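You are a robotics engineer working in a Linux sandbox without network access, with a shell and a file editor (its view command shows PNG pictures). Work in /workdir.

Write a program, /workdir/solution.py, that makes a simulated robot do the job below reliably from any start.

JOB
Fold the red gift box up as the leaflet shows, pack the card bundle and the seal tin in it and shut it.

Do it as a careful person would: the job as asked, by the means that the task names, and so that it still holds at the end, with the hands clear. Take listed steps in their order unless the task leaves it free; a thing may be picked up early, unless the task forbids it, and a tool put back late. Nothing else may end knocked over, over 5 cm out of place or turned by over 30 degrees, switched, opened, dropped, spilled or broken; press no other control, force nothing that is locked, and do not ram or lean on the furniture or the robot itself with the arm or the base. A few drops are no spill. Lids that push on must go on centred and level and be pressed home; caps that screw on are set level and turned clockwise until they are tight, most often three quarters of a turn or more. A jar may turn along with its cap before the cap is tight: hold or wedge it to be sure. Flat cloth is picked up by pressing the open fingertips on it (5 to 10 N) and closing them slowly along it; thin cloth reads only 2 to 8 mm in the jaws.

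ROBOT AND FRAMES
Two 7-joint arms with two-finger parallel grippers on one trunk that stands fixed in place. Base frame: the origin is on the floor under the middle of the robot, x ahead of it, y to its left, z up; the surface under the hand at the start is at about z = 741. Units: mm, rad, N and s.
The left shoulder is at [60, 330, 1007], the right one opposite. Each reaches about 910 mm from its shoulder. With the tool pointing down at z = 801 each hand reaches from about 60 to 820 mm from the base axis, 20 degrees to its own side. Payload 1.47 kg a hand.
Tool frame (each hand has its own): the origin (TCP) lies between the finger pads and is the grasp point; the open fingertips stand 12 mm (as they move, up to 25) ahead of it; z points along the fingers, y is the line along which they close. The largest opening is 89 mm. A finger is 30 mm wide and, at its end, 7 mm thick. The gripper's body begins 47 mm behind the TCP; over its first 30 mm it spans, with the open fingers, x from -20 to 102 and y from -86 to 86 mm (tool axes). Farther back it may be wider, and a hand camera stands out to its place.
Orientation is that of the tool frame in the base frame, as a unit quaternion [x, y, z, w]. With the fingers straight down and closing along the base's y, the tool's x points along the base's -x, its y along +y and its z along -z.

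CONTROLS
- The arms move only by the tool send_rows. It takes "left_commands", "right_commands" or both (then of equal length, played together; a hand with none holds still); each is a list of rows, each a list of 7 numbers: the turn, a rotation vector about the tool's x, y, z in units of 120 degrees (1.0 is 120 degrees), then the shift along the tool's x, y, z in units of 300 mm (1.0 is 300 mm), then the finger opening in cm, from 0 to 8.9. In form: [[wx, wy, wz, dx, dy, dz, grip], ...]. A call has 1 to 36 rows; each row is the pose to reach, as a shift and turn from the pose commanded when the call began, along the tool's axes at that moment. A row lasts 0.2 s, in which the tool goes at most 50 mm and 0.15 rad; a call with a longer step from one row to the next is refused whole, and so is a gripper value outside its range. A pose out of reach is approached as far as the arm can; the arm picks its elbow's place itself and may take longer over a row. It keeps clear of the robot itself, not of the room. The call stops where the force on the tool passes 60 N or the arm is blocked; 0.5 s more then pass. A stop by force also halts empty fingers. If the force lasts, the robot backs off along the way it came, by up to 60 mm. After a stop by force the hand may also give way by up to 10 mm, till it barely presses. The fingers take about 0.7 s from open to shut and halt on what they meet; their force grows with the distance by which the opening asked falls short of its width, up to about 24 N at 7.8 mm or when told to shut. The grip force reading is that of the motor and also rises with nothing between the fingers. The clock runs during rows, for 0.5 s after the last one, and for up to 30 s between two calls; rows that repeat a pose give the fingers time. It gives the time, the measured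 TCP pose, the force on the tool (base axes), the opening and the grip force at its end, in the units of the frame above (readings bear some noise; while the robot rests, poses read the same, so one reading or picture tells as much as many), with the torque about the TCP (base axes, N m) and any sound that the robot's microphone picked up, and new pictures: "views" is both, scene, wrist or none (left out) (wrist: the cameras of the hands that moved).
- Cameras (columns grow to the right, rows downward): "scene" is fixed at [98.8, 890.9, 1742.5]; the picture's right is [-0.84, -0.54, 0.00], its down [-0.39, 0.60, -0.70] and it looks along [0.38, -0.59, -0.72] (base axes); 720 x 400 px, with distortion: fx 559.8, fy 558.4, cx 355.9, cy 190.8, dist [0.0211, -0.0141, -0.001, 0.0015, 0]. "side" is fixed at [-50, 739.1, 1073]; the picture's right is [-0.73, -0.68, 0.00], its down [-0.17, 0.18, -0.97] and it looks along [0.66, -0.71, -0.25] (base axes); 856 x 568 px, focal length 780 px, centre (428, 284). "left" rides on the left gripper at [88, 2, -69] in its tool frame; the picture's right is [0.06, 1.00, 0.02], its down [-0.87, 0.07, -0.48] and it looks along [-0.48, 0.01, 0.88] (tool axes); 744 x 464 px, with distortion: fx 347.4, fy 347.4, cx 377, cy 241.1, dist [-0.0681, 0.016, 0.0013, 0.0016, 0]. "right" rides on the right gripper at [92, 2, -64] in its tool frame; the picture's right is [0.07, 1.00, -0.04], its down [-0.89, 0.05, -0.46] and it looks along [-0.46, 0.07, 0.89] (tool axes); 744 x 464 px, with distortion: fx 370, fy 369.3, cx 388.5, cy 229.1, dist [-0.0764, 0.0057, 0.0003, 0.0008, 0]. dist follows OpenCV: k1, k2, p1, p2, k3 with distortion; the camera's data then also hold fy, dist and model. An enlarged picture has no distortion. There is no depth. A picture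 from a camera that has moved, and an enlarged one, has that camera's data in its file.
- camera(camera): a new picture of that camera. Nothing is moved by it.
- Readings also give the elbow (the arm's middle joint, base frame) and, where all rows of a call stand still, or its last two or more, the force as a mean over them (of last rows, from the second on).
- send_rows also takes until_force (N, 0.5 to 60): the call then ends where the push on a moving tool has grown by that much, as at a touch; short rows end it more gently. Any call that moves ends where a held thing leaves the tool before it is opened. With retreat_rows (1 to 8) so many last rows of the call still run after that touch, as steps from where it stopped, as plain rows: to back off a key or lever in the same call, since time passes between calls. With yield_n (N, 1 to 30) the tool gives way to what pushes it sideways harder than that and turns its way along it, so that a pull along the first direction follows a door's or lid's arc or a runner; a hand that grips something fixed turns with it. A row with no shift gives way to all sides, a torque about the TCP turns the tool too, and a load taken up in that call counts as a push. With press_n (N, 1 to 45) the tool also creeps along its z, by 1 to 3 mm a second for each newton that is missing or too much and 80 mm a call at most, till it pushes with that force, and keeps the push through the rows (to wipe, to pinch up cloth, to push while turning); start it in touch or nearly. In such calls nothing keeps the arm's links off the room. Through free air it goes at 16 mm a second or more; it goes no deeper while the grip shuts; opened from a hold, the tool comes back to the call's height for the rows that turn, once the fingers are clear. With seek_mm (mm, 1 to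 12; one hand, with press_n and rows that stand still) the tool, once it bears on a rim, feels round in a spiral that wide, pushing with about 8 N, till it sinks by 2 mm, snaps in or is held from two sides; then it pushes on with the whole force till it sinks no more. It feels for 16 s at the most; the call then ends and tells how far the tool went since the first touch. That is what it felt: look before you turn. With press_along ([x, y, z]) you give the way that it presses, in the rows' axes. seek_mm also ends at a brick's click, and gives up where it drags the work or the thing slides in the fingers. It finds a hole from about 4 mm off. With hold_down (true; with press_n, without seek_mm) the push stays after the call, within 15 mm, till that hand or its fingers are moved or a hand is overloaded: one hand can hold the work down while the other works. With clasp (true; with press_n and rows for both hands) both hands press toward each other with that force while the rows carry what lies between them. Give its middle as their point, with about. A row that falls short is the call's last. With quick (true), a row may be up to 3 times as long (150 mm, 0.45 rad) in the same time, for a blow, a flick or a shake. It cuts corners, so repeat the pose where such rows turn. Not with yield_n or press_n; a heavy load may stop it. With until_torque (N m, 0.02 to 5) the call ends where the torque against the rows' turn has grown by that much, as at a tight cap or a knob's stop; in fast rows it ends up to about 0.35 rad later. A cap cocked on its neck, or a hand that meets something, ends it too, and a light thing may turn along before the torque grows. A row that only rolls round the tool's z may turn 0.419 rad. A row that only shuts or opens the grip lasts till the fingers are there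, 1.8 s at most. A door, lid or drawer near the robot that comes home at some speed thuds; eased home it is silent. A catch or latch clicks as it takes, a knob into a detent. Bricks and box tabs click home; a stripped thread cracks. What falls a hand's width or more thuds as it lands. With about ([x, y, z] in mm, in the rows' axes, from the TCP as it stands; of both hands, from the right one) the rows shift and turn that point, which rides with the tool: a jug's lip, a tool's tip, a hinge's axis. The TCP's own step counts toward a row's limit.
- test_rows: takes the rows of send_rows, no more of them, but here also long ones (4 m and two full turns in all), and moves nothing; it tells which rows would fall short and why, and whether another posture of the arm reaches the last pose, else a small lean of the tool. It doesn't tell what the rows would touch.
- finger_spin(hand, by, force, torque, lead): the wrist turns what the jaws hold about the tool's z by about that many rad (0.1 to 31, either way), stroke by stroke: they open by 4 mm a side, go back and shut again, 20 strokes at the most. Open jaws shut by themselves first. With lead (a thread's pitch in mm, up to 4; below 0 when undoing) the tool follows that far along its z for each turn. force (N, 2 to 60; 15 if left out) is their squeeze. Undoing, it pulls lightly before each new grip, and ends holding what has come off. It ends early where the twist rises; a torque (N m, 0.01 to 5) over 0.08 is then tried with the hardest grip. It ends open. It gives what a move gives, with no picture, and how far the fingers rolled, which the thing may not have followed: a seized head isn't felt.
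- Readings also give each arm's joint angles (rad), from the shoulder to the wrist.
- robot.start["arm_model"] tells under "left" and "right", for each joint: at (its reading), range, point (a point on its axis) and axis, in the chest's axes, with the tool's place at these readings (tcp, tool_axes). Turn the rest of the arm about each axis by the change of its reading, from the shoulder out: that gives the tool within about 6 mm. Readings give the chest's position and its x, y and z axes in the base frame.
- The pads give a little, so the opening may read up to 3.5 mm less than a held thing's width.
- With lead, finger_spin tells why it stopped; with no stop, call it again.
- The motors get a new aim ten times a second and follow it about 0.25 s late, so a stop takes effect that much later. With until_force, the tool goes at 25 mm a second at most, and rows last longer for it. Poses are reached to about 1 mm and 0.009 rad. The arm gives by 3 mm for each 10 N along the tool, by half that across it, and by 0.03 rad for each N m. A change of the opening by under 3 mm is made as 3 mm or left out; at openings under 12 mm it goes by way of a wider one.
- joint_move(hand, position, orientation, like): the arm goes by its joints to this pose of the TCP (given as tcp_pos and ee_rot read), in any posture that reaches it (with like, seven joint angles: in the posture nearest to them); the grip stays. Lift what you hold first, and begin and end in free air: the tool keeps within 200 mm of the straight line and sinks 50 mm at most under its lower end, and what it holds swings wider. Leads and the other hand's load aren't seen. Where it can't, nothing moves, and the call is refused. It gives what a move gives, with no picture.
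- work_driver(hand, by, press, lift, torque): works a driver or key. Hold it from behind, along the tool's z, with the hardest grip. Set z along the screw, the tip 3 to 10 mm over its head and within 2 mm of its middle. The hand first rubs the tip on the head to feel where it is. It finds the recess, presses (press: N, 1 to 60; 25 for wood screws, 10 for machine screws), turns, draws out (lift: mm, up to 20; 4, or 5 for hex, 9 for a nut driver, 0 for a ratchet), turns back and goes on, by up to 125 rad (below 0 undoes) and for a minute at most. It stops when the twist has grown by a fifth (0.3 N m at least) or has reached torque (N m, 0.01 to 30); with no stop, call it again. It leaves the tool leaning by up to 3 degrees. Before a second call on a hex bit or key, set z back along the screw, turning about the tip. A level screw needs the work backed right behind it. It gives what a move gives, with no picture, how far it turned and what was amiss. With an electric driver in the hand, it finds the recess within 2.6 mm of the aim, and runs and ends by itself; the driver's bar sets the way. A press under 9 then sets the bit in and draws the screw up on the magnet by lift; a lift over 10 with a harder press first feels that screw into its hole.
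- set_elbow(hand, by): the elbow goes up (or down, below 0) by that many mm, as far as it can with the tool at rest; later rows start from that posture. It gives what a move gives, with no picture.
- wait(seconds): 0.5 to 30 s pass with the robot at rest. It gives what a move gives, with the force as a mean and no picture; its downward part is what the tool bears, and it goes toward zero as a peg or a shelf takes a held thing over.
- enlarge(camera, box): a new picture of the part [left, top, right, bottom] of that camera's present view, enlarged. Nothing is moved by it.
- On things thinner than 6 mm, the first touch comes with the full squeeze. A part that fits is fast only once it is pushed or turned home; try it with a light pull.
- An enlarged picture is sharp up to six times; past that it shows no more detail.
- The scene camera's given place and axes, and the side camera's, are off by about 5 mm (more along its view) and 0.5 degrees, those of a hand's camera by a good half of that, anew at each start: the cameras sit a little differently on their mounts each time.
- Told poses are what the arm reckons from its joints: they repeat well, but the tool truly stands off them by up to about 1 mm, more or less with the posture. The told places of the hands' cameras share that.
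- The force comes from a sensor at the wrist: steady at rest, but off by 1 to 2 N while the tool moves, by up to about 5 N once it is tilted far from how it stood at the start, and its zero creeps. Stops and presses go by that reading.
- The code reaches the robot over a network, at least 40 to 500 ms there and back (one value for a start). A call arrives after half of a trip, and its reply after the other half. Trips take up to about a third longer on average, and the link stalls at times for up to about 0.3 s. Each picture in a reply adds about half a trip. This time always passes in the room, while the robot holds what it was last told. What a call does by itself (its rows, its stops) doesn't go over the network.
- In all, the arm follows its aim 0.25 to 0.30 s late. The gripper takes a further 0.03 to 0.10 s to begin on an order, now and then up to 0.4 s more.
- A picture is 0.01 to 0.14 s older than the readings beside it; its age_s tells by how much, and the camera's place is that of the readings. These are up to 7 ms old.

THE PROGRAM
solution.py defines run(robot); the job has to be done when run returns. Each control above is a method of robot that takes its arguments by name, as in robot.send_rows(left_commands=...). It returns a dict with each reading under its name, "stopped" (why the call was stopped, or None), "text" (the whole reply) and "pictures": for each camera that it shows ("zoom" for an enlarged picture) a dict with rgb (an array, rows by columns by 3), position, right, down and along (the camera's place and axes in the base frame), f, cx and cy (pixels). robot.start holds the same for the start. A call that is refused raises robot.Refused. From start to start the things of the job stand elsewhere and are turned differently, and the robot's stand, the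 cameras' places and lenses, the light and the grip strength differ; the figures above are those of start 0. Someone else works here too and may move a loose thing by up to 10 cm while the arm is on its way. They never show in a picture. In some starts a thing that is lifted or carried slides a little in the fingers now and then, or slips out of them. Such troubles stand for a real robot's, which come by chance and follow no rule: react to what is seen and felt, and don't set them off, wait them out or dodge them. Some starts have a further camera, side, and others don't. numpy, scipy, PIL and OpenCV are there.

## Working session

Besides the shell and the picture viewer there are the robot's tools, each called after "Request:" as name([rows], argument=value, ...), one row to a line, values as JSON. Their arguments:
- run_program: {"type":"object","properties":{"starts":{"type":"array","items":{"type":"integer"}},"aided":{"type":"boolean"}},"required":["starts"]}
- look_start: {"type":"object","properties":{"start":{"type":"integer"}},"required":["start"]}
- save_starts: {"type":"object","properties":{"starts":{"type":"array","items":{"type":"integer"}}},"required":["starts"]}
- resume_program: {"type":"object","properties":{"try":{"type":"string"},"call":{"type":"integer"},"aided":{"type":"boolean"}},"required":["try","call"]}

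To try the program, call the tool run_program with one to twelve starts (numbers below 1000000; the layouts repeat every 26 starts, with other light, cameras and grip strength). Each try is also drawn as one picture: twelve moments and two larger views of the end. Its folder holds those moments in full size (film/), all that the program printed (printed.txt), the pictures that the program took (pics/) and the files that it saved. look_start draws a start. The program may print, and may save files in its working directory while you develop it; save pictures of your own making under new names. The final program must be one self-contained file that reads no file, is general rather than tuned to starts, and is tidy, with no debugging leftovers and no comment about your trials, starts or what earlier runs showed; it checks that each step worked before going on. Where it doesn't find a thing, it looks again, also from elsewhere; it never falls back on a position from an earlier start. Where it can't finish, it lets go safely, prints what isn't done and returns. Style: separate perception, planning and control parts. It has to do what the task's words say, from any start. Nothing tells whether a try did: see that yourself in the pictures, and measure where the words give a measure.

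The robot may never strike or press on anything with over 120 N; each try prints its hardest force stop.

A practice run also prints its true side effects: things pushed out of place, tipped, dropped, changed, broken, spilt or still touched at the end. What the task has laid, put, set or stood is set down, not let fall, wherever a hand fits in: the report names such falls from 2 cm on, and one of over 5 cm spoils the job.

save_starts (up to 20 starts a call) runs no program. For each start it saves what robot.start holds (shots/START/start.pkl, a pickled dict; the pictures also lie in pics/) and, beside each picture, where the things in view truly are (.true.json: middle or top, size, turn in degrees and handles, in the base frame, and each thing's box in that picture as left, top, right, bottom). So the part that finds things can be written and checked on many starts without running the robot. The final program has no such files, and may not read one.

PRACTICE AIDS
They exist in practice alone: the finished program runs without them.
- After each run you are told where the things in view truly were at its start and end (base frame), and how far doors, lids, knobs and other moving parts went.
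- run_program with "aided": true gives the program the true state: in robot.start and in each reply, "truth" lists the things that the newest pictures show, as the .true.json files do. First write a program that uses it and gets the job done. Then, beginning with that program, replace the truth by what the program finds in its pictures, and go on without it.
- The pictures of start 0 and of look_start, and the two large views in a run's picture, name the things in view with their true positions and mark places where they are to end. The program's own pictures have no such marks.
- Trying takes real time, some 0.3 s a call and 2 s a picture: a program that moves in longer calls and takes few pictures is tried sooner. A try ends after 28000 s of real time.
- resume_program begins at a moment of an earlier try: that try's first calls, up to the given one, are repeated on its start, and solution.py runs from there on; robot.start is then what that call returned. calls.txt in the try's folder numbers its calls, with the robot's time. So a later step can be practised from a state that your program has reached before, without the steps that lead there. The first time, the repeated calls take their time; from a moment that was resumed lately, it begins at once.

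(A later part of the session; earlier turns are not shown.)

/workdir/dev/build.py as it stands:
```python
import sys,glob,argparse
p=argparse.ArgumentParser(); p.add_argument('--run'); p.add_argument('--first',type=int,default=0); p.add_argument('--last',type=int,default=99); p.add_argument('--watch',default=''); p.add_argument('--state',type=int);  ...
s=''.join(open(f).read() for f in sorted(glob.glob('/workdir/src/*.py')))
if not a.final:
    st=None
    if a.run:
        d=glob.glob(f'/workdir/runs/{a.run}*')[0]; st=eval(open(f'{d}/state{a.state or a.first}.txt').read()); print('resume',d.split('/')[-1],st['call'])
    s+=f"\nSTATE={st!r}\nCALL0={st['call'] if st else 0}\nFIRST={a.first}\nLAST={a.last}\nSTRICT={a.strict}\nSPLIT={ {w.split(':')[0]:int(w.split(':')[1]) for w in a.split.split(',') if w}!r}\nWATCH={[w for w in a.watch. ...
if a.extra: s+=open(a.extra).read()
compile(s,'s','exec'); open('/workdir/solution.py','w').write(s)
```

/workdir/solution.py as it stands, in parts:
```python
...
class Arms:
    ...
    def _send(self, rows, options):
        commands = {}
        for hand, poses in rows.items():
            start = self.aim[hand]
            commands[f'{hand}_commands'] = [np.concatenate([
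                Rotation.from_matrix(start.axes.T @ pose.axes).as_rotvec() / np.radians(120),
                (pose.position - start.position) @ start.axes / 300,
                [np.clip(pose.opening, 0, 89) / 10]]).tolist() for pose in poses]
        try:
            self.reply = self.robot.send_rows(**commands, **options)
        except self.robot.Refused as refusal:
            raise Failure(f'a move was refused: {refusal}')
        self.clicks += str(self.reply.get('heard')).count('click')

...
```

Request:
run_program(starts=[284,276,260,261,262,263,265,266,268,269])

```text
start 284: the program ran to its end; ended at 732 s after 322 calls; force stops 0; side effects: none; picture: runs/081_start284/film.png
truly, at the start (base frame, mm): red gift box middle [417.0, -127.0, 738.0], turned -124.0 degrees; card bundle middle [448.0, 107.0, 746.0], turned 144.0 degrees; red gift box inside top [418.0, -128.0, 740.0], turned -124.0 degrees; seal tin middle [431.0, -349.0, 746.0], turned -69.0 degrees; red gift box left front ear middle [397.0, 6.0, 738.0], turned to -0.0 degrees (shut 90.0, open 0.0); red gift box left side middle [473.0, -44.0, 738.0], turned to -0.0 degrees (shut 90.0, open 0.0); red gift box right back ear middle [435.0, -260.0, 738.0], turned to 0.0 degrees (shut 90.0, open 0.0); red gift box right lid wing middle [513.0, -299.0, 738.0], turned to 0.0 degrees (shut 90.0, open 0.0); red gift box front wall middle [343.0, -78.0, 738.0], turned to -0.0 degrees (shut 90.0, open 0.0); red gift box wall top middle [321.0, -63.0, 738.0], turned to -0.0 degrees (shut 90.0, open 0.0); red gift box left back ear middle [546.0, -93.0, 738.0], turned to 0.0 degrees (shut 90.0, open 0.0); red gift box inner wall middle [299.0, -49.0, 738.0], turned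 to 0.0 degrees (shut 90.0, open 0.0); red gift box right side middle [361.0, -211.0, 738.0], turned to -0.0 degrees (shut 90.0, open 0.0); red gift box back wall middle [491.0, -177.0, 738.0], turned to -0.0 degrees (shut 90.0, open 0.0); red gift box lid middle [560.0, -223.0, 738.0], turned to -0.0 degrees (shut 90.0, open 0.0); red gift box right front ear middle [286.0, -161.0, 738.0], turned to -0.0 degrees (shut 90.0, open 0.0)
truly, at the end (base frame, mm): red gift box middle [434.0, -44.0, 738.0], turned -90.0 degrees; card bundle middle [439.0, -13.0, 749.0], turned 180.0 degrees; red gift box inside top [436.0, -44.0, 740.0], turned -90.0 degrees; seal tin middle [438.0, -79.0, 749.0], turned -144.0 degrees; red gift box right back ear middle [497.0, -96.0, 762.0], turned to 89.3 degrees (shut 90.0, open 0.0); red gift box left back ear middle [497.0, 7.0, 762.0], turned to 89.3 degrees (shut 90.0, open 0.0); red gift box back wall middle [501.0, -44.0, 762.0], turned to 87.1 degrees (shut 90.0, open 0.0); red gift box lid middle [441.0, -44.0, 786.0], turned to 91.6 degrees (shut 90.0, open 0.0); red gift box right lid wing middle [438.0, -118.0, 769.0], turned to 88.9 degrees (shut 90.0, open 0.0); red gift box left lid wing middle [438.0, 29.0, 769.0], turned to 88.8 degrees (shut 90.0, open 0.0); red gift box right side middle [434.0, -122.0, 762.0], turned to 89.2 degrees (shut 90.0, open 0.0); red gift box left side middle [434.0, 33.0, 762.0], turned to 89.2 degrees (shut 90.0, open 0.0); red gift box wall top middle [371.0, -44.0, 785.0], turned to 86.5 degrees (shut 90.0, open 0.0); red gift box lid flap middle [380.0, -44.0, 769.0], turned to 87.8 degrees (shut 90.0, open 0.0); red gift box right front ear middle [371.0, -94.0, 762.0], turned to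 89.6 degrees (shut 90.0, open 0.0); red gift box left front ear middle [371.0, 6.0, 762.0], turned to 89.6 degrees (shut 90.0, open 0.0)
truly, parts that move: red gift box left front ear turns from 90 (shut) to 0 (open) degrees: -0 at the start, -24.3 to 152.5 on the way, 89.6 at the end; red gift box left side turns from 90 (shut) to 0 (open) degrees: -0 at the start, -0 to 144.7 on the way, 89.2 at the end; red gift box right back ear turns from 90 (shut) to 0 (open) degrees: 0 at the start, -24.8 to 160.2 on the way, 89.3 at the end; red gift box right lid wing turns from 90 (shut) to 0 (open) degrees: 0 at the start, 0 to 152.9 on the way, 88.9 at the end; red gift box front wall turns from 90 (shut) to 0 (open) degrees: -0 at the start, -0 to 92.2 on the way, 89.4 at the end; red gift box wall top turns from 90 (shut) to 0 (open) degrees: -0 at the start, -0 to 91.2 on the way, 86.5 at the end; red gift box left back ear turns from 90 (shut) to 0 (open) degrees: 0 at the start, -24.3 to 157 on the way, 89.3 at the end; red gift box inner wall turns from 90 (shut) to 0 (open) degrees: 0 at the start, -0.1 to 112.3 on the way, 92.6 at the end
The box is folded, packed and shut.

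start 276: the program ran to its end; ended at 694 s after 309 calls; force stops 0; side effects: none; picture: runs/081_start276/film.png
truly, at the start (base frame, mm): red gift box middle [554.0, -48.0, 737.0], turned -124.0 degrees; card bundle middle [620.0, 242.0, 743.0], turned -165.0 degrees; red gift box inside top [555.0, -49.0, 738.0], turned -124.0 degrees; seal tin middle [477.0, -233.0, 744.0], turned -145.0 degrees; red gift box left front ear middle [535.0, 86.0, 737.0], turned to -0.0 degrees (shut 90.0, open 0.0); red gift box left side middle [610.0, 36.0, 737.0], turned to -0.0 degrees (shut 90.0, open 0.0); red gift box wall top middle [454.0, 18.0, 737.0], turned to -0.0 degrees (shut 90.0, open 0.0); red gift box inner wall middle [431.0, 34.0, 737.0], turned to -0.0 degrees (shut 90.0, open 0.0); red gift box front wall middle [477.0, 3.0, 737.0], turned to -0.0 degrees (shut 90.0, open 0.0); stamp cleaner bottle middle [683.0, 451.0, 848.0], turned -52.0 degrees; red gift box left back ear middle [686.0, -15.0, 737.0], turned to 0.0 degrees (shut 90.0, open 0.0); red gift box right side middle [498.0, -133.0, 737.0], turned to -0.0 degrees (shut 90.0, open 0.0); red gift box right front ear middle [422.0, -82.0, 737.0], turned to -0.0 degrees (shut 90.0, open 0.0); red gift box right back ear middle [574.0, -184.0, 737.0], turned to 0.0 degrees (shut 90.0, open 0.0); red gift box back wall middle [630.0, -100.0, 737.0], turned to -0.0 degrees (shut 90.0, open 0.0); red gift box left lid wing middle [755.0, -74.0, 737.0], turned to 0.0 degrees (shut 90.0, open 0.0)
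truly, at the end (base frame, mm): red gift box middle [461.0, 1.0, 737.0], turned -90.0 degrees; card bundle middle [464.0, 31.0, 746.0], turned -179.0 degrees; red gift box inside top [463.0, 1.0, 738.0], turned -90.0 degrees; seal tin middle [467.0, -35.0, 747.0], turned 140.0 degrees; red gift box left back ear middle [525.0, 49.0, 762.0], turned to 90.3 degrees (shut 90.0, open 0.0); red gift box right back ear middle [525.0, -48.0, 762.0], turned to 89.6 degrees (shut 90.0, open 0.0); red gift box back wall middle [528.0, 0.0, 762.0], turned to 89.7 degrees (shut 90.0, open 0.0); red gift box lid middle [466.0, 1.0, 786.0], turned to 91.3 degrees (shut 90.0, open 0.0); red gift box left lid wing middle [464.0, 72.0, 767.0], turned to 91.0 degrees (shut 90.0, open 0.0); red gift box right lid wing middle [464.0, -71.0, 767.0], turned to 90.3 degrees (shut 90.0, open 0.0); red gift box left side middle [461.0, 77.0, 762.0], turned to 89.9 degrees (shut 90.0, open 0.0); red gift box right side middle [461.0, -76.0, 762.0], turned to 89.3 degrees (shut 90.0, open 0.0); red gift box wall top middle [397.0, 1.0, 787.0], turned to 84.9 degrees (shut 90.0, open 0.0); red gift box left front ear middle [398.0, 50.0, 762.0], turned to 89.6 degrees (shut 90.0, open 0.0); red gift box right front ear middle [397.0, -48.0, 762.0], turned to 89.6 degrees (shut 90.0, open 0.0); red gift box lid flap middle [405.0, 1.0, 764.0], turned to 88.8 degrees (shut 90.0, open 0.0)
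truly, parts that move: red gift box left front ear turns from 90 (shut) to 0 (open) degrees: -0 at the start, -27.9 to 157.8 on the way, 89.6 at the end; red gift box left side turns from 90 (shut) to 0 (open) degrees: -0 at the start, -0 to 146.4 on the way, 89.9 at the end; red gift box wall top turns from 90 (shut) to 0 (open) degrees: -0 at the start, -0 to 88.9 on the way, 84.9 at the end; red gift box inner wall turns from 90 (shut) to 0 (open) degrees: -0 at the start, -0 to 122.4 on the way, 94.2 at the end; red gift box front wall turns from 90 (shut) to 0 (open) degrees: -0 at the start, -0 to 91.5 on the way, 89.4 at the end; red gift box left back ear turns from 90 (shut) to 0 (open) degrees: 0 at the start, -27.9 to 159.8 on the way, 90.3 at the end; red gift box right side turns from 90 (shut) to 0 (open) degrees: -0 at the start, -0 to 145.7 on the way, 89.3 at the end; red gift box right front ear turns from 90 (shut) to 0 (open) degrees: -0 at the start, -26.7 to 154.9 on the way, 89.6 at the end
Packing the seal tin: the fingers do not get round the seal tin
The box is folded, packed and shut.

start 260: the program ran to its end; ended at 721 s after 298 calls; force stops 0; side effects: none; picture: runs/081_start260/film.png
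truly, at the start (base frame, mm): red gift box middle [456.0, 4.0, 743.0], turned -108.0 degrees; card bundle middle [396.0, 317.0, 749.0], turned -128.0 degrees; red gift box inside top [458.0, 4.0, 744.0], turned -108.0 degrees; seal tin middle [467.0, -189.0, 749.0], turned -96.0 degrees; red gift box right lid wing middle [602.0, -149.0, 743.0], turned to 0.0 degrees (shut 90.0, open 0.0); red gift box right back ear middle [511.0, -131.0, 743.0], turned to 0.0 degrees (shut 90.0, open 0.0); red gift box left front ear middle [397.0, 141.0, 743.0], turned to -0.0 degrees (shut 90.0, open 0.0); red gift box left side middle [491.0, 111.0, 743.0], turned to 0.0 degrees (shut 90.0, open 0.0); red gift box right side middle [422.0, -102.0, 743.0], turned to 0.0 degrees (shut 90.0, open 0.0); red gift box lid middle [630.0, -52.0, 743.0], turned to 0.0 degrees (shut 90.0, open 0.0); red gift box back wall middle [546.0, -25.0, 743.0], turned to -0.0 degrees (shut 90.0, open 0.0); red gift box lid flap middle [710.0, -78.0, 743.0], turned to 0.0 degrees (shut 90.0, open 0.0); red gift box front wall middle [367.0, 33.0, 743.0], turned to -0.0 degrees (shut 90.0, open 0.0); red gift box wall top middle [341.0, 42.0, 743.0], turned to -0.0 degrees (shut 90.0, open 0.0); red gift box inner wall middle [315.0, 50.0, 743.0], turned to 0.0 degrees (shut 90.0, open 0.0); red gift box left back ear middle [580.0, 82.0, 743.0], turned to 0.0 degrees (shut 90.0, open 0.0)
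truly, at the end (base frame, mm): red gift box middle [433.0, 11.0, 743.0], turned -90.0 degrees; card bundle middle [439.0, 51.0, 752.0], turned 180.0 degrees; red gift box inside top [435.0, 11.0, 744.0], turned -90.0 degrees; seal tin middle [438.0, -23.0, 752.0], turned -171.0 degrees; red gift box left back ear middle [500.0, 72.0, 767.0], turned to 89.4 degrees (shut 90.0, open 0.0); red gift box right back ear middle [499.0, -51.0, 767.0], turned to 89.4 degrees (shut 90.0, open 0.0); red gift box back wall middle [504.0, 10.0, 767.0], turned to 87.4 degrees (shut 90.0, open 0.0); red gift box lid middle [440.0, 11.0, 789.0], turned to 93.5 degrees (shut 90.0, open 0.0); red gift box left lid wing middle [438.0, 94.0, 772.0], turned to 90.0 degrees (shut 90.0, open 0.0); red gift box right lid wing middle [437.0, -73.0, 772.0], turned to 89.5 degrees (shut 90.0, open 0.0); red gift box left side middle [434.0, 99.0, 767.0], turned to 89.7 degrees (shut 90.0, open 0.0); red gift box right side middle [432.0, -77.0, 767.0], turned to 89.7 degrees (shut 90.0, open 0.0); red gift box wall top middle [366.0, 11.0, 790.0], turned to 89.5 degrees (shut 90.0, open 0.0); red gift box left front ear middle [367.0, 68.0, 767.0], turned to 89.6 degrees (shut 90.0, open 0.0); red gift box right front ear middle [366.0, -46.0, 767.0], turned to 89.6 degrees (shut 90.0, open 0.0); red gift box lid flap middle [374.0, 11.0, 769.0], turned to 86.1 degrees (shut 90.0, open 0.0)
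truly, parts that move: red gift box right lid wing turns from 90 (shut) to 0 (open) degrees: 0 at the start, 0 to 153.7 on the way, 89.5 at the end; red gift box right back ear turns from 90 (shut) to 0 (open) degrees: 0 at the start, -27.9 to 158.9 on the way, 89.4 at the end; red gift box left front ear turns from 90 (shut) to 0 (open) degrees: -0 at the start, -27.4 to 154.9 on the way, 89.6 at the end; red gift box left side turns from 90 (shut) to 0 (open) degrees: 0 at the start, 0 to 145.8 on the way, 89.7 at the end; red gift box right side turns from 90 (shut) to 0 (open) degrees: 0 at the start, 0 to 146.4 on the way, 89.7 at the end; red gift box lid turns from 90 (shut) to 0 (open) degrees: 0 at the start, -26.1 to 93.5 on the way, 93.5 at the end; red gift box back wall turns from 90 (shut) to 0 (open) degrees: -0 at the start, -0.8 to 91.9 on the way, 87.4 at the end; red gift box lid flap turns from 90 (shut) to 0 (open) degrees: 0 at the start, 0 to 106.5 on the way, 86.1 at the end
The box is folded, packed and shut.

start 261: the program ran to its end; ended at 639 s after 291 calls; force stops 0; side effects: none; picture: runs/081_start261/film.png
truly, at the start (base frame, mm): red gift box middle [486.0, -21.0, 738.0], turned -74.0 degrees; card bundle middle [534.0, 280.0, 744.0], turned 27.0 degrees; red gift box inside top [488.0, -20.0, 739.0], turned -74.0 degrees; seal tin middle [488.0, -236.0, 745.0], turned -62.0 degrees; red gift box left side middle [456.0, 86.0, 738.0], turned to 0.0 degrees (shut 90.0, open 0.0); red gift box left back ear middle [533.0, 108.0, 738.0], turned to 0.0 degrees (shut 90.0, open 0.0); red gift box left front ear middle [372.0, 62.0, 738.0], turned to -0.0 degrees (shut 90.0, open 0.0); red gift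 box right front ear middle [433.0, -151.0, 738.0], turned to -0.0 degrees (shut 90.0, open 0.0); red gift box left lid wing middle [612.0, 120.0, 738.0], turned to 0.0 degrees (shut 90.0, open 0.0); red gift box right side middle [517.0, -128.0, 738.0], turned to 0.0 degrees (shut 90.0, open 0.0); red gift box front wall middle [408.0, -43.0, 738.0], turned to -0.0 degrees (shut 90.0, open 0.0); red gift box wall top middle [383.0, -50.0, 738.0], turned to -0.0 degrees (shut 90.0, open 0.0); red gift box inner wall middle [359.0, -57.0, 738.0], turned to -0.0 degrees (shut 90.0, open 0.0); red gift box back wall middle [564.0, 1.0, 738.0], turned to -0.0 degrees (shut 90.0, open 0.0); red gift box right back ear middle [594.0, -105.0, 738.0], turned to 0.0 degrees (shut 90.0, open 0.0); red gift box lid middle [637.0, 22.0, 738.0], turned to -0.0 degrees (shut 90.0, open 0.0)
truly, at the end (base frame, mm): red gift box middle [433.0, 0.0, 738.0], turned -90.0 degrees; card bundle middle [438.0, 40.0, 747.0], turned 0.0 degrees; red gift box inside top [435.0, 0.0, 739.0], turned -90.0 degrees; seal tin middle [438.0, -35.0, 748.0], turned -137.0 degrees; red gift box right back ear middle [488.0, -64.0, 760.0], turned to 89.4 degrees (shut 90.0, open 0.0); red gift box left back ear middle [489.0, 63.0, 760.0], turned to 89.4 degrees (shut 90.0, open 0.0); red gift box back wall middle [493.0, -1.0, 760.0], turned to 87.2 degrees (shut 90.0, open 0.0); red gift box lid middle [440.0, 0.0, 782.0], turned to 93.4 degrees (shut 90.0, open 0.0); red gift box right lid wing middle [437.0, -84.0, 766.0], turned to 89.4 degrees (shut 90.0, open 0.0); red gift box left lid wing middle [438.0, 84.0, 766.0], turned to 90.2 degrees (shut 90.0, open 0.0); red gift box right side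 middle [433.0, -89.0, 760.0], turned to 89.6 degrees (shut 90.0, open 0.0); red gift box left side middle [434.0, 88.0, 760.0], turned to 89.6 degrees (shut 90.0, open 0.0); red gift box wall top middle [377.0, 0.0, 783.0], turned to 88.4 degrees (shut 90.0, open 0.0); red gift box left front ear middle [378.0, 57.0, 760.0], turned to 89.6 degrees (shut 90.0, open 0.0); red gift box lid flap middle [386.0, 0.0, 763.0], turned to 86.1 degrees (shut 90.0, open 0.0); red gift box inner wall middle [381.0, 0.0, 761.0], turned to 90.7 degrees (shut 90.0, open 0.0)
truly, parts that move: red gift box left side turns from 90 (shut) to 0 (open) degrees: 0 at the start, 0 to 146.3 on the way, 89.6 at the end; red gift box left back ear turns from 90 (shut) to 0 (open) degrees: 0 at the start, -27.9 to 157.9 on the way, 89.4 at the end; red gift box left front ear turns from 90 (shut) to 0 (open) degrees: -0 at the start, -27.9 to 152.9 on the way, 89.6 at the end; red gift box right front ear turns from 90 (shut) to 0 (open) degrees: -0 at the start, -27.3 to 155.1 on the way, 89.6 at the end; red gift box left lid wing turns from 90 (shut) to 0 (open) degrees: 0 at the start, 0 to 156.5 on the way, 90.2 at the end; red gift box right side turns from 90 (shut) to 0 (open) degrees: 0 at the start, 0 to 145.7 on the way, 89.6 at the end; red gift box front wall turns from 90 (shut) to 0 (open) degrees: -0 at the start, -0 to 91.8 on the way, 89.3 at the end; red gift box wall top turns from 90 (shut) to 0 (open) degrees: -0 at the start, -0.1 to 93.3 on the way, 88.4 at the end
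The box is folded, packed and shut.

start 262: the program ran to its end; ended at 641 s after 295 calls; force stops 0; side effects: none; picture: runs/081_start262/film.png
truly, at the start (base frame, mm): red gift box middle [489.0, -80.0, 733.0], turned -44.0 degrees; card bundle middle [466.0, 249.0, 740.0], turned -122.0 degrees; red gift box inside top [491.0, -78.0, 735.0], turned -44.0 degrees; seal tin middle [559.0, -235.0, 741.0], turned -93.0 degrees; red gift box right front ear middle [501.0, -215.0, 733.0], turned to -0.0 degrees (shut 90.0, open 0.0); red gift box inner wall middle [394.0, -176.0, 733.0], turned to 0.0 degrees (shut 90.0, open 0.0); red gift box wall top middle [412.0, -158.0, 733.0], turned to -0.0 degrees (shut 90.0, open 0.0); red gift box front wall middle [430.0, -140.0, 733.0], turned to -0.0 degrees (shut 90.0, open 0.0); red gift box right side middle [563.0, -152.0, 733.0], turned to 0.0 degrees (shut 90.0, open 0.0); red gift box left back ear middle [475.0, 53.0, 733.0], turned to 0.0 degrees (shut 90.0, open 0.0); red gift box left lid wing middle [541.0, 105.0, 733.0], turned to 0.0 degrees (shut 90.0, open 0.0); red gift box left front ear middle [353.0, -70.0, 733.0], turned to -0.0 degrees (shut 90.0, open 0.0); red gift box right back ear middle [622.0, -92.0, 733.0], turned to 0.0 degrees (shut 90.0, open 0.0); red gift box left side middle [416.0, -7.0, 733.0], turned to 0.0 degrees (shut 90.0, open 0.0); red gift box back wall middle [549.0, -19.0, 733.0], turned to -0.0 degrees (shut 90.0, open 0.0); red gift box lid middle [605.0, 38.0, 733.0], turned to -0.0 degrees (shut 90.0, open 0.0)
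truly, at the end (base frame, mm): red gift box middle [434.0, -1.0, 733.0], turned -90.0 degrees; card bundle middle [437.0, 33.0, 743.0], turned 180.0 degrees; red gift box inside top [436.0, -1.0, 735.0], turned -90.0 degrees; seal tin middle [439.0, -37.0, 744.0], turned -168.0 degrees; red gift box right back ear middle [494.0, -58.0, 755.0], turned to 89.3 degrees (shut 90.0, open 0.0); red gift box left back ear middle [494.0, 55.0, 755.0], turned to 89.3 degrees (shut 90.0, open 0.0); red gift box back wall middle [498.0, -1.0, 755.0], turned to 87.1 degrees (shut 90.0, open 0.0); red gift box lid middle [441.0, -1.0, 776.0], turned to 93.6 degrees (shut 90.0, open 0.0); red gift box right lid wing middle [439.0, -78.0, 760.0], turned to 89.0 degrees (shut 90.0, open 0.0); red gift box left lid wing middle [439.0, 76.0, 760.0], turned to 88.0 degrees (shut 90.0, open 0.0); red gift box right side middle [434.0, -83.0, 755.0], turned to 89.7 degrees (shut 90.0, open 0.0); red gift box left side middle [434.0, 80.0, 755.0], turned to 89.7 degrees (shut 90.0, open 0.0); red gift box wall top middle [374.0, -1.0, 777.0], turned to 89.3 degrees (shut 90.0, open 0.0); red gift box right front ear middle [374.0, -54.0, 755.0], turned to 89.6 degrees (shut 90.0, open 0.0); red gift box left front ear middle [374.0, 51.0, 755.0], turned to 89.6 degrees (shut 90.0, open 0.0); red gift box lid flap middle [382.0, -1.0, 758.0], turned to 85.9 degrees (shut 90.0, open 0.0)
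truly, parts that move: red gift box right front ear turns from 90 (shut) to 0 (open) degrees: -0 at the start, -22.1 to 154.1 on the way, 89.6 at the end; red gift box inner wall turns from 90 (shut) to 0 (open) degrees: 0 at the start, -0.2 to 108.8 on the way, 89.8 at the end; red gift box wall top turns from 90 (shut) to 0 (open) degrees: -0 at the start, -0.1 to 97.4 on the way, 89.3 at the end; red gift box front wall turns from 90 (shut) to 0 (open) degrees: -0 at the start, -0 to 92.8 on the way, 89.3 at the end; red gift box right side turns from 90 (shut) to 0 (open) degrees: 0 at the start, 0 to 143.8 on the way, 89.7 at the end; red gift box left back ear turns from 90 (shut) to 0 (open) degrees: 0 at the start, -23.3 to 158.4 on the way, 89.3 at the end; red gift box left lid wing turns from 90 (shut) to 0 (open) degrees: 0 at the start, 0 to 152.9 on the way, 88 at the end; red gift box left front ear turns from 90 (shut) to 0 (open) degrees: -0 at the start, -23.4 to 153.6 on the way, 89.6 at the end
The box is folded, packed and shut.

start 263: the program ran to its end; ended at 696 s after 307 calls; force stops 0; side effects: gift box on the floor; mini cards on the floor; picture: runs/081_start263/film.png
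truly, at the start (base frame, mm): red gift box middle [579.0, 40.0, 735.0], turned -118.0 degrees; card bundle middle [646.0, 281.0, 741.0], turned 129.0 degrees; red gift box inside top [581.0, 40.0, 736.0], turned -118.0 degrees; seal tin middle [593.0, -235.0, 742.0], turned -80.0 degrees; red gift box inner wall middle [450.0, 110.0, 735.0], turned to -0.0 degrees (shut 90.0, open 0.0); red gift box right side middle [530.0, -51.0, 735.0], turned to -0.0 degrees (shut 90.0, open 0.0); red gift box wall top middle [474.0, 97.0, 735.0], turned to -0.0 degrees (shut 90.0, open 0.0); red gift box right front ear middle [450.0, -8.0, 735.0], turned to -0.0 degrees (shut 90.0, open 0.0); red gift box left front ear middle [549.0, 175.0, 735.0], turned to -0.0 degrees (shut 90.0, open 0.0); red gift box front wall middle [499.0, 84.0, 735.0], turned to -0.0 degrees (shut 90.0, open 0.0); red gift box right back ear middle [609.0, -94.0, 735.0], turned to 0.0 degrees (shut 90.0, open 0.0); red gift box left side middle [628.0, 132.0, 735.0], turned to -0.0 degrees (shut 90.0, open 0.0); red gift box right lid wing middle [692.0, -126.0, 735.0], turned to 0.0 degrees (shut 90.0, open 0.0); red gift box back wall middle [659.0, -3.0, 735.0], turned to -0.0 degrees (shut 90.0, open 0.0); red gift box lid middle [734.0, -43.0, 735.0], turned to -0.0 degrees (shut 90.0, open 0.0); red gift box left back ear middle [708.0, 89.0, 735.0], turned to 0.0 degrees (shut 90.0, open 0.0)
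truly, at the end (base frame, mm): red gift box middle [508.0, 109.0, -5.0], turned -70.0 degrees; card bundle middle [368.0, 181.0, 1.0], turned 11.0 degrees; seal tin middle [550.0, 70.0, 5.0], turned -120.0 degrees
truly, parts that move: red gift box inner wall turns from 90 (shut) to 0 (open) degrees: -0 at the start, -0 to 122.2 on the way, 92.5 at the end; red gift box right side turns from 90 (shut) to 0 (open) degrees: -0 at the start, -0 to 144.8 on the way, 91.1 at the end; red gift box wall top turns from 90 (shut) to 0 (open) degrees: -0 at the start, -0 to 92.9 on the way, 86.7 at the end; red gift box right front ear turns from 90 (shut) to 0 (open) degrees: -0 at the start, -24.3 to 157.8 on the way, 89.6 at the end; red gift box left front ear turns from 90 (shut) to 0 (open) degrees: -0 at the start, -23.5 to 153.8 on the way, 89.6 at the end; red gift box front wall turns from 90 (shut) to 0 (open) degrees: -0 at the start, -0 to 91.5 on the way, 89.4 at the end; red gift box right back ear turns from 90 (shut) to 0 (open) degrees: 0 at the start, -24.2 to 158.4 on the way, 90 at the end; red gift box left side turns from 90 (shut) to 0 (open) degrees: -0 at the start, -0 to 144.5 on the way, 89.9 at the end
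Stopped, as the box is not to be seen as expected. Not done: shutting the lid.

start 265: the program ran to its end; ended at 709 s after 297 calls; force stops 0; side effects: none; picture: runs/081_start265/film.png
truly, at the start (base frame, mm): red gift box middle [469.0, -49.0, 739.0], turned -85.0 degrees; card bundle middle [485.0, 241.0, 746.0], turned 91.0 degrees; red gift box inside top [471.0, -49.0, 741.0], turned -85.0 degrees; seal tin middle [458.0, -237.0, 746.0], turned -139.0 degrees; red gift box left side middle [459.0, 65.0, 739.0], turned to -0.0 degrees (shut 90.0, open 0.0); red gift box left front ear middle [367.0, 56.0, 739.0], turned to -0.0 degrees (shut 90.0, open 0.0); red gift box left back ear middle [548.0, 72.0, 739.0], turned to 0.0 degrees (shut 90.0, open 0.0); red gift box right back ear middle [568.0, -155.0, 739.0], turned to 0.0 degrees (shut 90.0, open 0.0); red gift box right side middle [479.0, -163.0, 739.0], turned to -0.0 degrees (shut 90.0, open 0.0); red gift box front wall middle [380.0, -57.0, 739.0], turned to -0.0 degrees (shut 90.0, open 0.0); red gift box left lid wing middle [637.0, 69.0, 739.0], turned to 0.0 degrees (shut 90.0, open 0.0); red gift box back wall middle [559.0, -41.0, 739.0], turned to -0.0 degrees (shut 90.0, open 0.0); red gift box right lid wing middle [655.0, -136.0, 739.0], turned to 0.0 degrees (shut 90.0, open 0.0); red gift box wall top middle [351.0, -60.0, 739.0], turned to -0.0 degrees (shut 90.0, open 0.0); stamp cleaner bottle middle [425.0, 435.0, 850.0], turned -105.0 degrees; red gift box inner wall middle [322.0, -62.0, 739.0], turned to -0.0 degrees (shut 90.0, open 0.0)
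truly, at the end (base frame, mm): red gift box middle [433.0, 3.0, 739.0], turned -90.0 degrees; card bundle middle [439.0, 45.0, 749.0], turned 0.0 degrees; red gift box inside top [435.0, 3.0, 741.0], turned -90.0 degrees; seal tin middle [439.0, -30.0, 749.0], turned 146.0 degrees; red gift box left back ear middle [494.0, 62.0, 765.0], turned to 89.9 degrees (shut 90.0, open 0.0); red gift box right back ear middle [494.0, -56.0, 764.0], turned to 89.6 degrees (shut 90.0, open 0.0); red gift box back wall middle [499.0, 3.0, 765.0], turned to 87.5 degrees (shut 90.0, open 0.0); red gift box lid middle [441.0, 3.0, 791.0], turned to 92.0 degrees (shut 90.0, open 0.0); red gift box right lid wing middle [437.0, -80.0, 772.0], turned to 91.9 degrees (shut 90.0, open 0.0); red gift box left lid wing middle [438.0, 87.0, 772.0], turned to 89.6 degrees (shut 90.0, open 0.0); red gift box right side middle [433.0, -85.0, 765.0], turned to 91.4 degrees (shut 90.0, open 0.0); red gift box left side middle [434.0, 91.0, 765.0], turned to 91.0 degrees (shut 90.0, open 0.0); red gift box wall top middle [372.0, 3.0, 791.0], turned to 89.7 degrees (shut 90.0, open 0.0); red gift box lid flap middle [381.0, 3.0, 770.0], turned to 87.6 degrees (shut 90.0, open 0.0); red gift box left front ear middle [373.0, 60.0, 765.0], turned to 89.6 degrees (shut 90.0, open 0.0); red gift box right front ear middle [372.0, -53.0, 764.0], turned to 89.6 degrees (shut 90.0, open 0.0)
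truly, parts that move: red gift box left side turns from 90 (shut) to 0 (open) degrees: -0 at the start, -0 to 146.1 on the way, 91 at the end; red gift box left front ear turns from 90 (shut) to 0 (open) degrees: -0 at the start, -27.7 to 161.2 on the way, 89.6 at the end; red gift box left back ear turns from 90 (shut) to 0 (open) degrees: 0 at the start, -27.6 to 162 on the way, 89.9 at the end; red gift box right back ear turns from 90 (shut) to 0 (open) degrees: 0 at the start, -27.9 to 160.5 on the way, 89.6 at the end; red gift box right side turns from 90 (shut) to 0 (open) degrees: -0 at the start, -0 to 146.5 on the way, 91.4 at the end; red gift box front wall turns from 90 (shut) to 0 (open) degrees: -0 at the start, -0 to 90.6 on the way, 89.5 at the end; red gift box left lid wing turns from 90 (shut) to 0 (open) degrees: 0 at the start, 0 to 154.4 on the way, 89.6 at the end; red gift box back wall turns from 90 (shut) to 0 (open) degrees: -0 at the start, -0.7 to 90.7 on the way, 87.5 at the end
The box is folded, packed and shut.

start 266: the program ran to its end; ended at 733 s after 333 calls; force stops 0; side effects: none; picture: runs/081_start266/film.png
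truly, at the start (base frame, mm): red gift box middle [453.0, 1.0, 749.0], turned -100.0 degrees; card bundle middle [483.0, 199.0, 756.0], turned -112.0 degrees; red gift box inside top [455.0, 1.0, 750.0], turned -100.0 degrees; seal tin middle [469.0, -218.0, 755.0], turned -97.0 degrees; red gift box left back ear middle [558.0, 91.0, 749.0], turned to 0.0 degrees (shut 90.0, open 0.0); red gift box left side middle [472.0, 107.0, 749.0], turned to 0.0 degrees (shut 90.0, open 0.0); red gift box left lid wing middle [641.0, 65.0, 749.0], turned to 0.0 degrees (shut 90.0, open 0.0); red gift box right side middle [434.0, -104.0, 749.0], turned to 0.0 degrees (shut 90.0, open 0.0); red gift box right back ear middle [520.0, -120.0, 749.0], turned to 0.0 degrees (shut 90.0, open 0.0); red gift box left front ear middle [381.0, 123.0, 749.0], turned to -0.0 degrees (shut 90.0, open 0.0); red gift box right front ear middle [342.0, -88.0, 749.0], turned to -0.0 degrees (shut 90.0, open 0.0); red gift box back wall middle [540.0, -14.0, 749.0], turned to -0.0 degrees (shut 90.0, open 0.0); stamp cleaner bottle middle [862.0, 338.0, 860.0], turned 37.0 degrees; red gift box lid middle [622.0, -29.0, 749.0], turned to -0.0 degrees (shut 90.0, open 0.0); red gift box right lid wing middle [607.0, -125.0, 749.0], turned to 0.0 degrees (shut 90.0, open 0.0); red gift box front wall middle [366.0, 17.0, 749.0], turned to -0.0 degrees (shut 90.0, open 0.0)
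truly, at the end (base frame, mm): red gift box middle [438.0, -22.0, 749.0], turned -90.0 degrees; card bundle middle [446.0, 16.0, 759.0], turned -180.0 degrees; red gift box inside top [440.0, -22.0, 750.0], turned -90.0 degrees; seal tin middle [445.0, -56.0, 758.0], turned -172.0 degrees; red gift box right back ear middle [501.0, -82.0, 771.0], turned to 89.3 degrees (shut 90.0, open 0.0); red gift box left back ear middle [501.0, 38.0, 771.0], turned to 89.3 degrees (shut 90.0, open 0.0); red gift box back wall middle [505.0, -22.0, 771.0], turned to 87.3 degrees (shut 90.0, open 0.0); red gift box lid middle [445.0, -22.0, 791.0], turned to 94.9 degrees (shut 90.0, open 0.0); red gift box right lid wing middle [443.0, -102.0, 774.0], turned to 91.4 degrees (shut 90.0, open 0.0); red gift box left lid wing middle [443.0, 59.0, 774.0], turned to 88.9 degrees (shut 90.0, open 0.0); red gift box right side middle [438.0, -107.0, 771.0], turned to 89.7 degrees (shut 90.0, open 0.0); red gift box left side middle [438.0, 63.0, 771.0], turned to 89.7 degrees (shut 90.0, open 0.0); red gift box wall top middle [375.0, -22.0, 793.0], turned to 89.2 degrees (shut 90.0, open 0.0); red gift box right front ear middle [375.0, -77.0, 771.0], turned to 89.6 degrees (shut 90.0, open 0.0); red gift box left front ear middle [375.0, 33.0, 771.0], turned to 89.6 degrees (shut 90.0, open 0.0); red gift box lid flap middle [383.0, -22.0, 771.0], turned to 84.6 degrees (shut 90.0, open 0.0)
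truly, parts that move: red gift box left back ear turns from 90 (shut) to 0 (open) degrees: 0 at the start, -21.8 to 158.4 on the way, 89.3 at the end; red gift box left side turns from 90 (shut) to 0 (open) degrees: 0 at the start, 0 to 143.7 on the way, 89.7 at the end; red gift box left lid wing turns from 90 (shut) to 0 (open) degrees: 0 at the start, 0 to 154 on the way, 88.9 at the end; red gift box right side turns from 90 (shut) to 0 (open) degrees: 0 at the start, 0 to 145 on the way, 89.7 at the end; red gift box right back ear turns from 90 (shut) to 0 (open) degrees: 0 at the start, -25.3 to 157.2 on the way, 89.3 at the end; red gift box left front ear turns from 90 (shut) to 0 (open) degrees: -0 at the start, -21.8 to 153.9 on the way, 89.6 at the end; red gift box right front ear turns from 90 (shut) to 0 (open) degrees: -0 at the start, -25.3 to 155.5 on the way, 89.6 at the end; red gift box back wall turns from 90 (shut) to 0 (open) degrees: -0 at the start, -0.4 to 90.6 on the way, 87.3 at the end
The lid flap: the edge is not where it is seen
The lid flap: the edge is not where it is seen
The lid flap: the edge is not where it is seen
The box is folded, packed and shut.

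start 268: the program ran to its end; ended at 772 s after 288 calls; force stops 0; side effects: none; picture: runs/081_start268/film.png
truly, at the start (base frame, mm): red gift box middle [483.0, 6.0, 734.0], turned -88.0 degrees; card bundle middle [513.0, 234.0, 741.0], turned -112.0 degrees; red gift box inside top [485.0, 6.0, 735.0], turned -88.0 degrees; seal tin middle [455.0, -260.0, 741.0], turned -99.0 degrees; red gift box left side middle [480.0, 108.0, 734.0], turned to -0.0 degrees (shut 90.0, open 0.0); red gift box left front ear middle [393.0, 105.0, 734.0], turned to -0.0 degrees (shut 90.0, open 0.0); red gift box left back ear middle [564.0, 110.0, 734.0], turned to 0.0 degrees (shut 90.0, open 0.0); red gift box front wall middle [399.0, 3.0, 734.0], turned to -0.0 degrees (shut 90.0, open 0.0); red gift box wall top middle [373.0, 3.0, 734.0], turned to -0.0 degrees (shut 90.0, open 0.0); red gift box inner wall middle [347.0, 2.0, 734.0], turned to 0.0 degrees (shut 90.0, open 0.0); red gift box back wall middle [568.0, 9.0, 734.0], turned to -0.0 degrees (shut 90.0, open 0.0); red gift box left lid wing middle [647.0, 102.0, 734.0], turned to 0.0 degrees (shut 90.0, open 0.0); red gift box right front ear middle [399.0, -98.0, 734.0], turned to -0.0 degrees (shut 90.0, open 0.0); red gift box right side middle [487.0, -95.0, 734.0], turned to -0.0 degrees (shut 90.0, open 0.0); red gift box lid middle [648.0, 11.0, 734.0], turned to -0.0 degrees (shut 90.0, open 0.0); red gift box right back ear middle [571.0, -93.0, 734.0], turned to 0.0 degrees (shut 90.0, open 0.0)
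truly, at the end (base frame, mm): red gift box middle [432.0, -3.0, 734.0], turned -91.0 degrees; card bundle middle [436.0, 30.0, 744.0], turned 178.0 degrees; red gift box inside top [433.0, -3.0, 735.0], turned -91.0 degrees; seal tin middle [435.0, -37.0, 744.0], turned -174.0 degrees; red gift box right back ear middle [490.0, -58.0, 756.0], turned to 89.4 degrees (shut 90.0, open 0.0); red gift box left back ear middle [492.0, 50.0, 756.0], turned to 89.4 degrees (shut 90.0, open 0.0); red gift box back wall middle [495.0, -4.0, 756.0], turned to 87.2 degrees (shut 90.0, open 0.0); red gift box lid middle [439.0, -3.0, 778.0], turned to 93.7 degrees (shut 90.0, open 0.0); red gift box right lid wing middle [435.0, -78.0, 761.0], turned to 89.6 degrees (shut 90.0, open 0.0); red gift box left lid wing middle [438.0, 71.0, 761.0], turned to 89.9 degrees (shut 90.0, open 0.0); red gift box right side middle [430.0, -82.0, 756.0], turned to 89.7 degrees (shut 90.0, open 0.0); red gift box left side middle [433.0, 76.0, 756.0], turned to 89.7 degrees (shut 90.0, open 0.0); red gift box wall top middle [373.0, -2.0, 779.0], turned to 89.9 degrees (shut 90.0, open 0.0); leaflet middle [853.0, 44.0, 865.0], turned -82.0 degrees; red gift box right front ear middle [372.0, -53.0, 756.0], turned to 89.6 degrees (shut 90.0, open 0.0); red gift box left front ear middle [374.0, 49.0, 756.0], turned to 89.6 degrees (shut 90.0, open 0.0)
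truly, parts that move: red gift box left side turns from 90 (shut) to 0 (open) degrees: -0 at the start, -0 to 144.1 on the way, 89.7 at the end; red gift box left front ear turns from 90 (shut) to 0 (open) degrees: -0 at the start, -22.6 to 156.4 on the way, 89.6 at the end; red gift box left back ear turns from 90 (shut) to 0 (open) degrees: 0 at the start, -22.5 to 163.6 on the way, 89.4 at the end; red gift box front wall turns from 90 (shut) to 0 (open) degrees: -0 at the start, -0 to 92.3 on the way, 89.3 at the end; red gift box wall top turns from 90 (shut) to 0 (open) degrees: -0 at the start, -0 to 98.7 on the way, 89.9 at the end; red gift box inner wall turns from 90 (shut) to 0 (open) degrees: 0 at the start, 0 to 109 on the way, 89.2 at the end; red gift box back wall turns from 90 (shut) to 0 (open) degrees: -0 at the start, -0.3 to 90.7 on the way, 87.2 at the end; red gift box left lid wing turns from 90 (shut) to 0 (open) degrees: 0 at the start, 0 to 154.4 on the way, 89.9 at the end
The box is folded, packed and shut.

start 269: the program ran to its end; ended at 678 s after 293 calls; force stops 0; side effects: none; picture: runs/081_start269/film.png
truly, at the start (base frame, mm): red gift box middle [446.0, 96.0, 746.0], turned -92.0 degrees; card bundle middle [398.0, 282.0, 752.0], turned -15.0 degrees; red gift box inside top [448.0, 96.0, 747.0], turned -92.0 degrees; seal tin middle [447.0, -181.0, 753.0], turned -108.0 degrees; red gift box right front ear middle [353.0, -13.0, 746.0], turned to -0.0 degrees (shut 90.0, open 0.0); red gift box right side middle [443.0, -15.0, 746.0], turned to -0.0 degrees (shut 90.0, open 0.0); red gift box right back ear middle [529.0, -18.0, 746.0], turned to 0.0 degrees (shut 90.0, open 0.0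); red gift box front wall middle [359.0, 98.0, 746.0], turned to -0.0 degrees (shut 90.0, open 0.0); red gift box wall top middle [331.0, 99.0, 746.0], turned to -0.0 degrees (shut 90.0, open 0.0); red gift box left front ear middle [359.0, 210.0, 746.0], turned to -0.0 degrees (shut 90.0, open 0.0); red gift box inner wall middle [304.0, 100.0, 746.0], turned to 0.0 degrees (shut 90.0, open 0.0); red gift box left side middle [449.0, 207.0, 746.0], turned to -0.0 degrees (shut 90.0, open 0.0); red gift box back wall middle [533.0, 94.0, 746.0], turned to -0.0 degrees (shut 90.0, open 0.0); red gift box right lid wing middle [615.0, -9.0, 746.0], turned to 0.0 degrees (shut 90.0, open 0.0); red gift box left back ear middle [536.0, 205.0, 746.0], turned to 0.0 degrees (shut 90.0, open 0.0); red gift box lid middle [615.0, 91.0, 746.0], turned to -0.0 degrees (shut 90.0, open 0.0)
truly, at the end (base frame, mm): red gift box middle [433.0, 20.0, 746.0], turned -91.0 degrees; card bundle middle [439.0, 60.0, 755.0], turned -1.0 degrees; red gift box inside top [435.0, 20.0, 747.0], turned -91.0 degrees; seal tin middle [438.0, -14.0, 756.0], turned 176.0 degrees; red gift box left back ear middle [493.0, 79.0, 770.0], turned to 89.4 degrees (shut 90.0, open 0.0); red gift box right back ear middle [492.0, -40.0, 770.0], turned to 89.4 degrees (shut 90.0, open 0.0); red gift box back wall middle [497.0, 19.0, 770.0], turned to 87.4 degrees (shut 90.0, open 0.0); red gift box lid middle [440.0, 20.0, 795.0], turned to 92.3 degrees (shut 90.0, open 0.0); red gift box left lid wing middle [438.0, 102.0, 777.0], turned to 90.3 degrees (shut 90.0, open 0.0); red gift box right lid wing middle [437.0, -63.0, 777.0], turned to 89.1 degrees (shut 90.0, open 0.0); red gift box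 left side middle [434.0, 107.0, 770.0], turned to 89.7 degrees (shut 90.0, open 0.0); red gift box right side middle [432.0, -67.0, 770.0], turned to 89.7 degrees (shut 90.0, open 0.0); red gift box wall top middle [374.0, 20.0, 795.0], turned to 89.7 degrees (shut 90.0, open 0.0); red gift box lid flap middle [382.0, 20.0, 775.0], turned to 87.3 degrees (shut 90.0, open 0.0); red gift box left front ear middle [374.0, 76.0, 770.0], turned to 89.6 degrees (shut 90.0, open 0.0); red gift box right front ear middle [373.0, -36.0, 770.0], turned to 89.6 degrees (shut 90.0, open 0.0)
truly, parts that move: red gift box right front ear turns from 90 (shut) to 0 (open) degrees: -0 at the start, -26.7 to 152.7 on the way, 89.6 at the end; red gift box right side turns from 90 (shut) to 0 (open) degrees: -0 at the start, -0 to 145.7 on the way, 89.7 at the end; red gift box right back ear turns from 90 (shut) to 0 (open) degrees: 0 at the start, -26.7 to 157.1 on the way, 89.4 at the end; red gift box front wall turns from 90 (shut) to 0 (open) degrees: -0 at the start, -0 to 91.1 on the way, 89.4 at the end; red gift box wall top turns from 90 (shut) to 0 (open) degrees: -0 at the start, -0 to 98.2 on the way, 89.7 at the end; red gift box left front ear turns from 90 (shut) to 0 (open) degrees: -0 at the start, -27.3 to 155.4 on the way, 89.6 at the end; red gift box inner wall turns from 90 (shut) to 0 (open) degrees: 0 at the start, -0.1 to 108.8 on the way, 89.5 at the end; red gift box left side turns from 90 (shut) to 0 (open) degrees: -0 at the start, -0 to 145.9 on the way, 89.7 at the end
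The box is folded, packed and shut.
```

View /workdir/runs/081_start263/film.png

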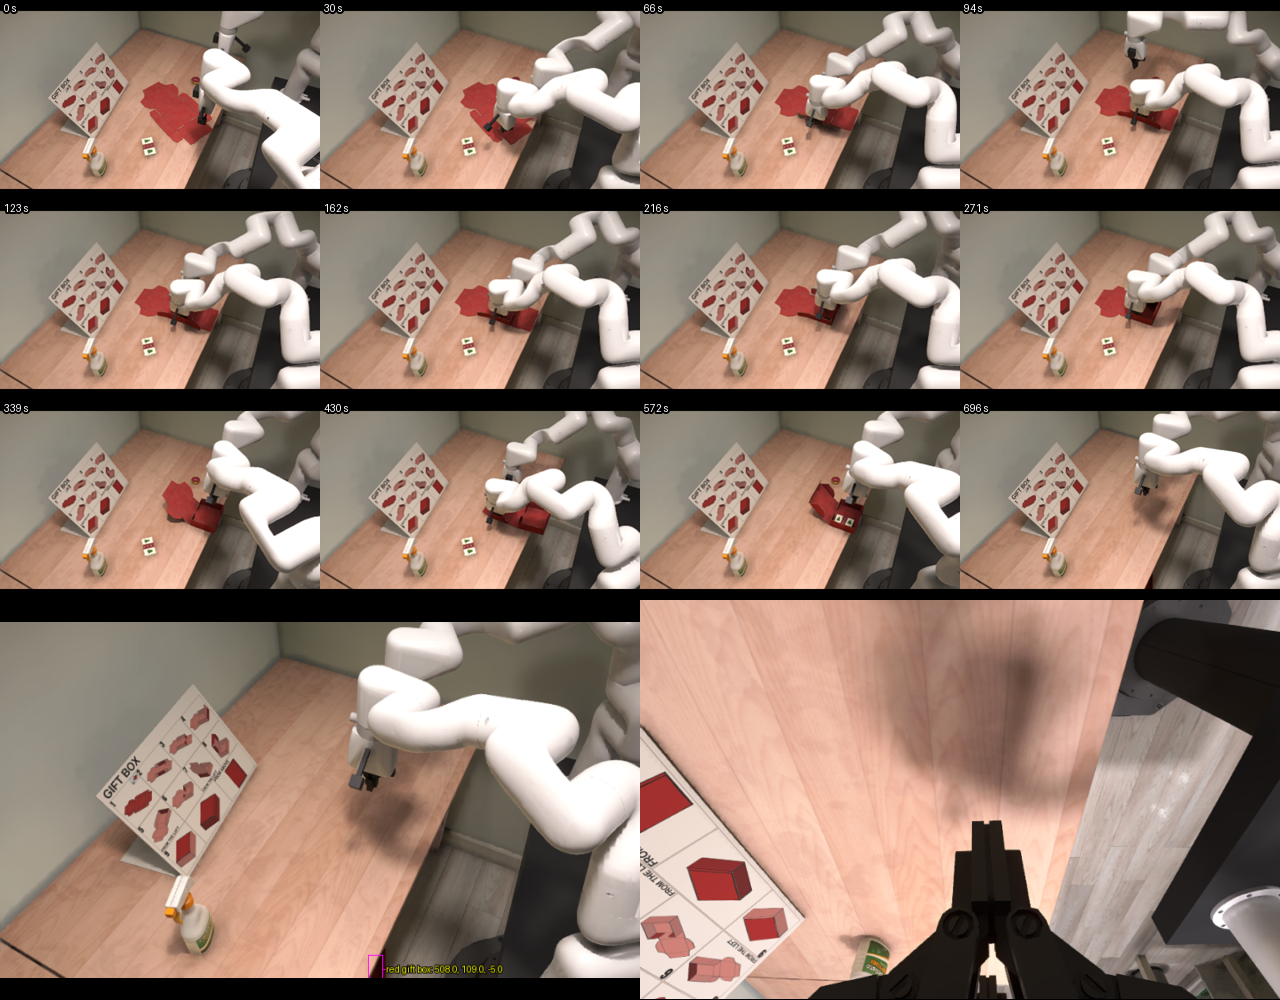

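```bash
cd /workdir && cp solution.py dev/solution_081.py; sed -n '262,300p' runs/081_start263/calls.txt | tr '\n' ';' | sed 's/send_rows/r/g'; ls runs/081_start263/pics | grep png | tail -16 | tr '\n' ' '; cat dev/x6.py | head -40
```

```text
262 580.5 s r;263 580.7 s camera;264 582.6 s r;265 584.5 s r;266 586.0 s r;267 591.9 s r;268 592.0 s camera;269 595.7 s r;270 597.9 s r;271 602.2 s r;272 602.4 s camera;273 606.5 s r;274 606.6 s camera;275 606.9 s camera;276 615.1 s r;277 619.2 s r;278 619.3 s camera;279 622.1 s r;280 624.3 s r;281 634.7 s r;282 636.0 s r;283 638.8 s r;284 643.4 s r;285 645.0 s r;286 645.9 s r;287 649.2 s r;288 651.8 s r;289 653.3 s r;290 655.7 s r;291 660.4 s wait;292 662.3 s r;293 664.2 s r;294 672.1 s r;295 675.4 s r;296 677.8 s r;297 678.0 s camera;298 678.2 s camera;299 683.7 s r;300 683.9 s camera;301_right.png 304_right.png 306_right.png 311_left.png 316_right.png 318_left.png 319_right.png 322_left.png 343_left.png 344_right.png 346_left.png 347_right.png 349_left.png 350_right.png 352_left.png 353_right.png 
def run(robot):
    global SPY
    SPY=s=Spy(robot); J=s.job=Job(s); J.carton=Carton(STATE['carton']); J.mounts={h:np.array(v) for h,v in STATE['mounts'].items()}
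    for k,v in STATE['rest'].items(): setattr(J,k,v)
    J.items={n:Item(n,J.carton.to_base(J.berth(n))+Z*17,0,50,1) for n in ITEMS}; J.lid_tried=True
    helper, beside = J.plan('right'), J.plan('left').at((120, 120, 225))
    ra = [helper.aside(), helper.aside(-270), helper.before_front(-50, 140), helper.before_front(-35, helper.h - 10)]
    J.arms.travel({'right': ra[::-1], 'left': [J.way_up('left', J.carton.z + 200)[-1], beside]})
    globals()["TRIES"]=2
    step=J.steps()[-1]
    J.survey({n:J.carton[n] for n in step.creases},step.lookout)
    try: J.carry_out(step)
    finally: snap(J,'end'); pickle.dump(DATA,open('data.pkl','wb'))
```

```bash
cd /workdir && python dev/build.py --strict 0 --watch bring_lid_over,push,tuck_in && python - <<'E'
import cv2,numpy as np
d='/workdir/runs/081_start263/pics/'
cv2.imwrite('/tmp/a.png',np.hstack([cv2.resize(cv2.imread(d+n),(620,387)) for n in('318_left.png','322_left.png')]))
E
```

```text
(no output)
```

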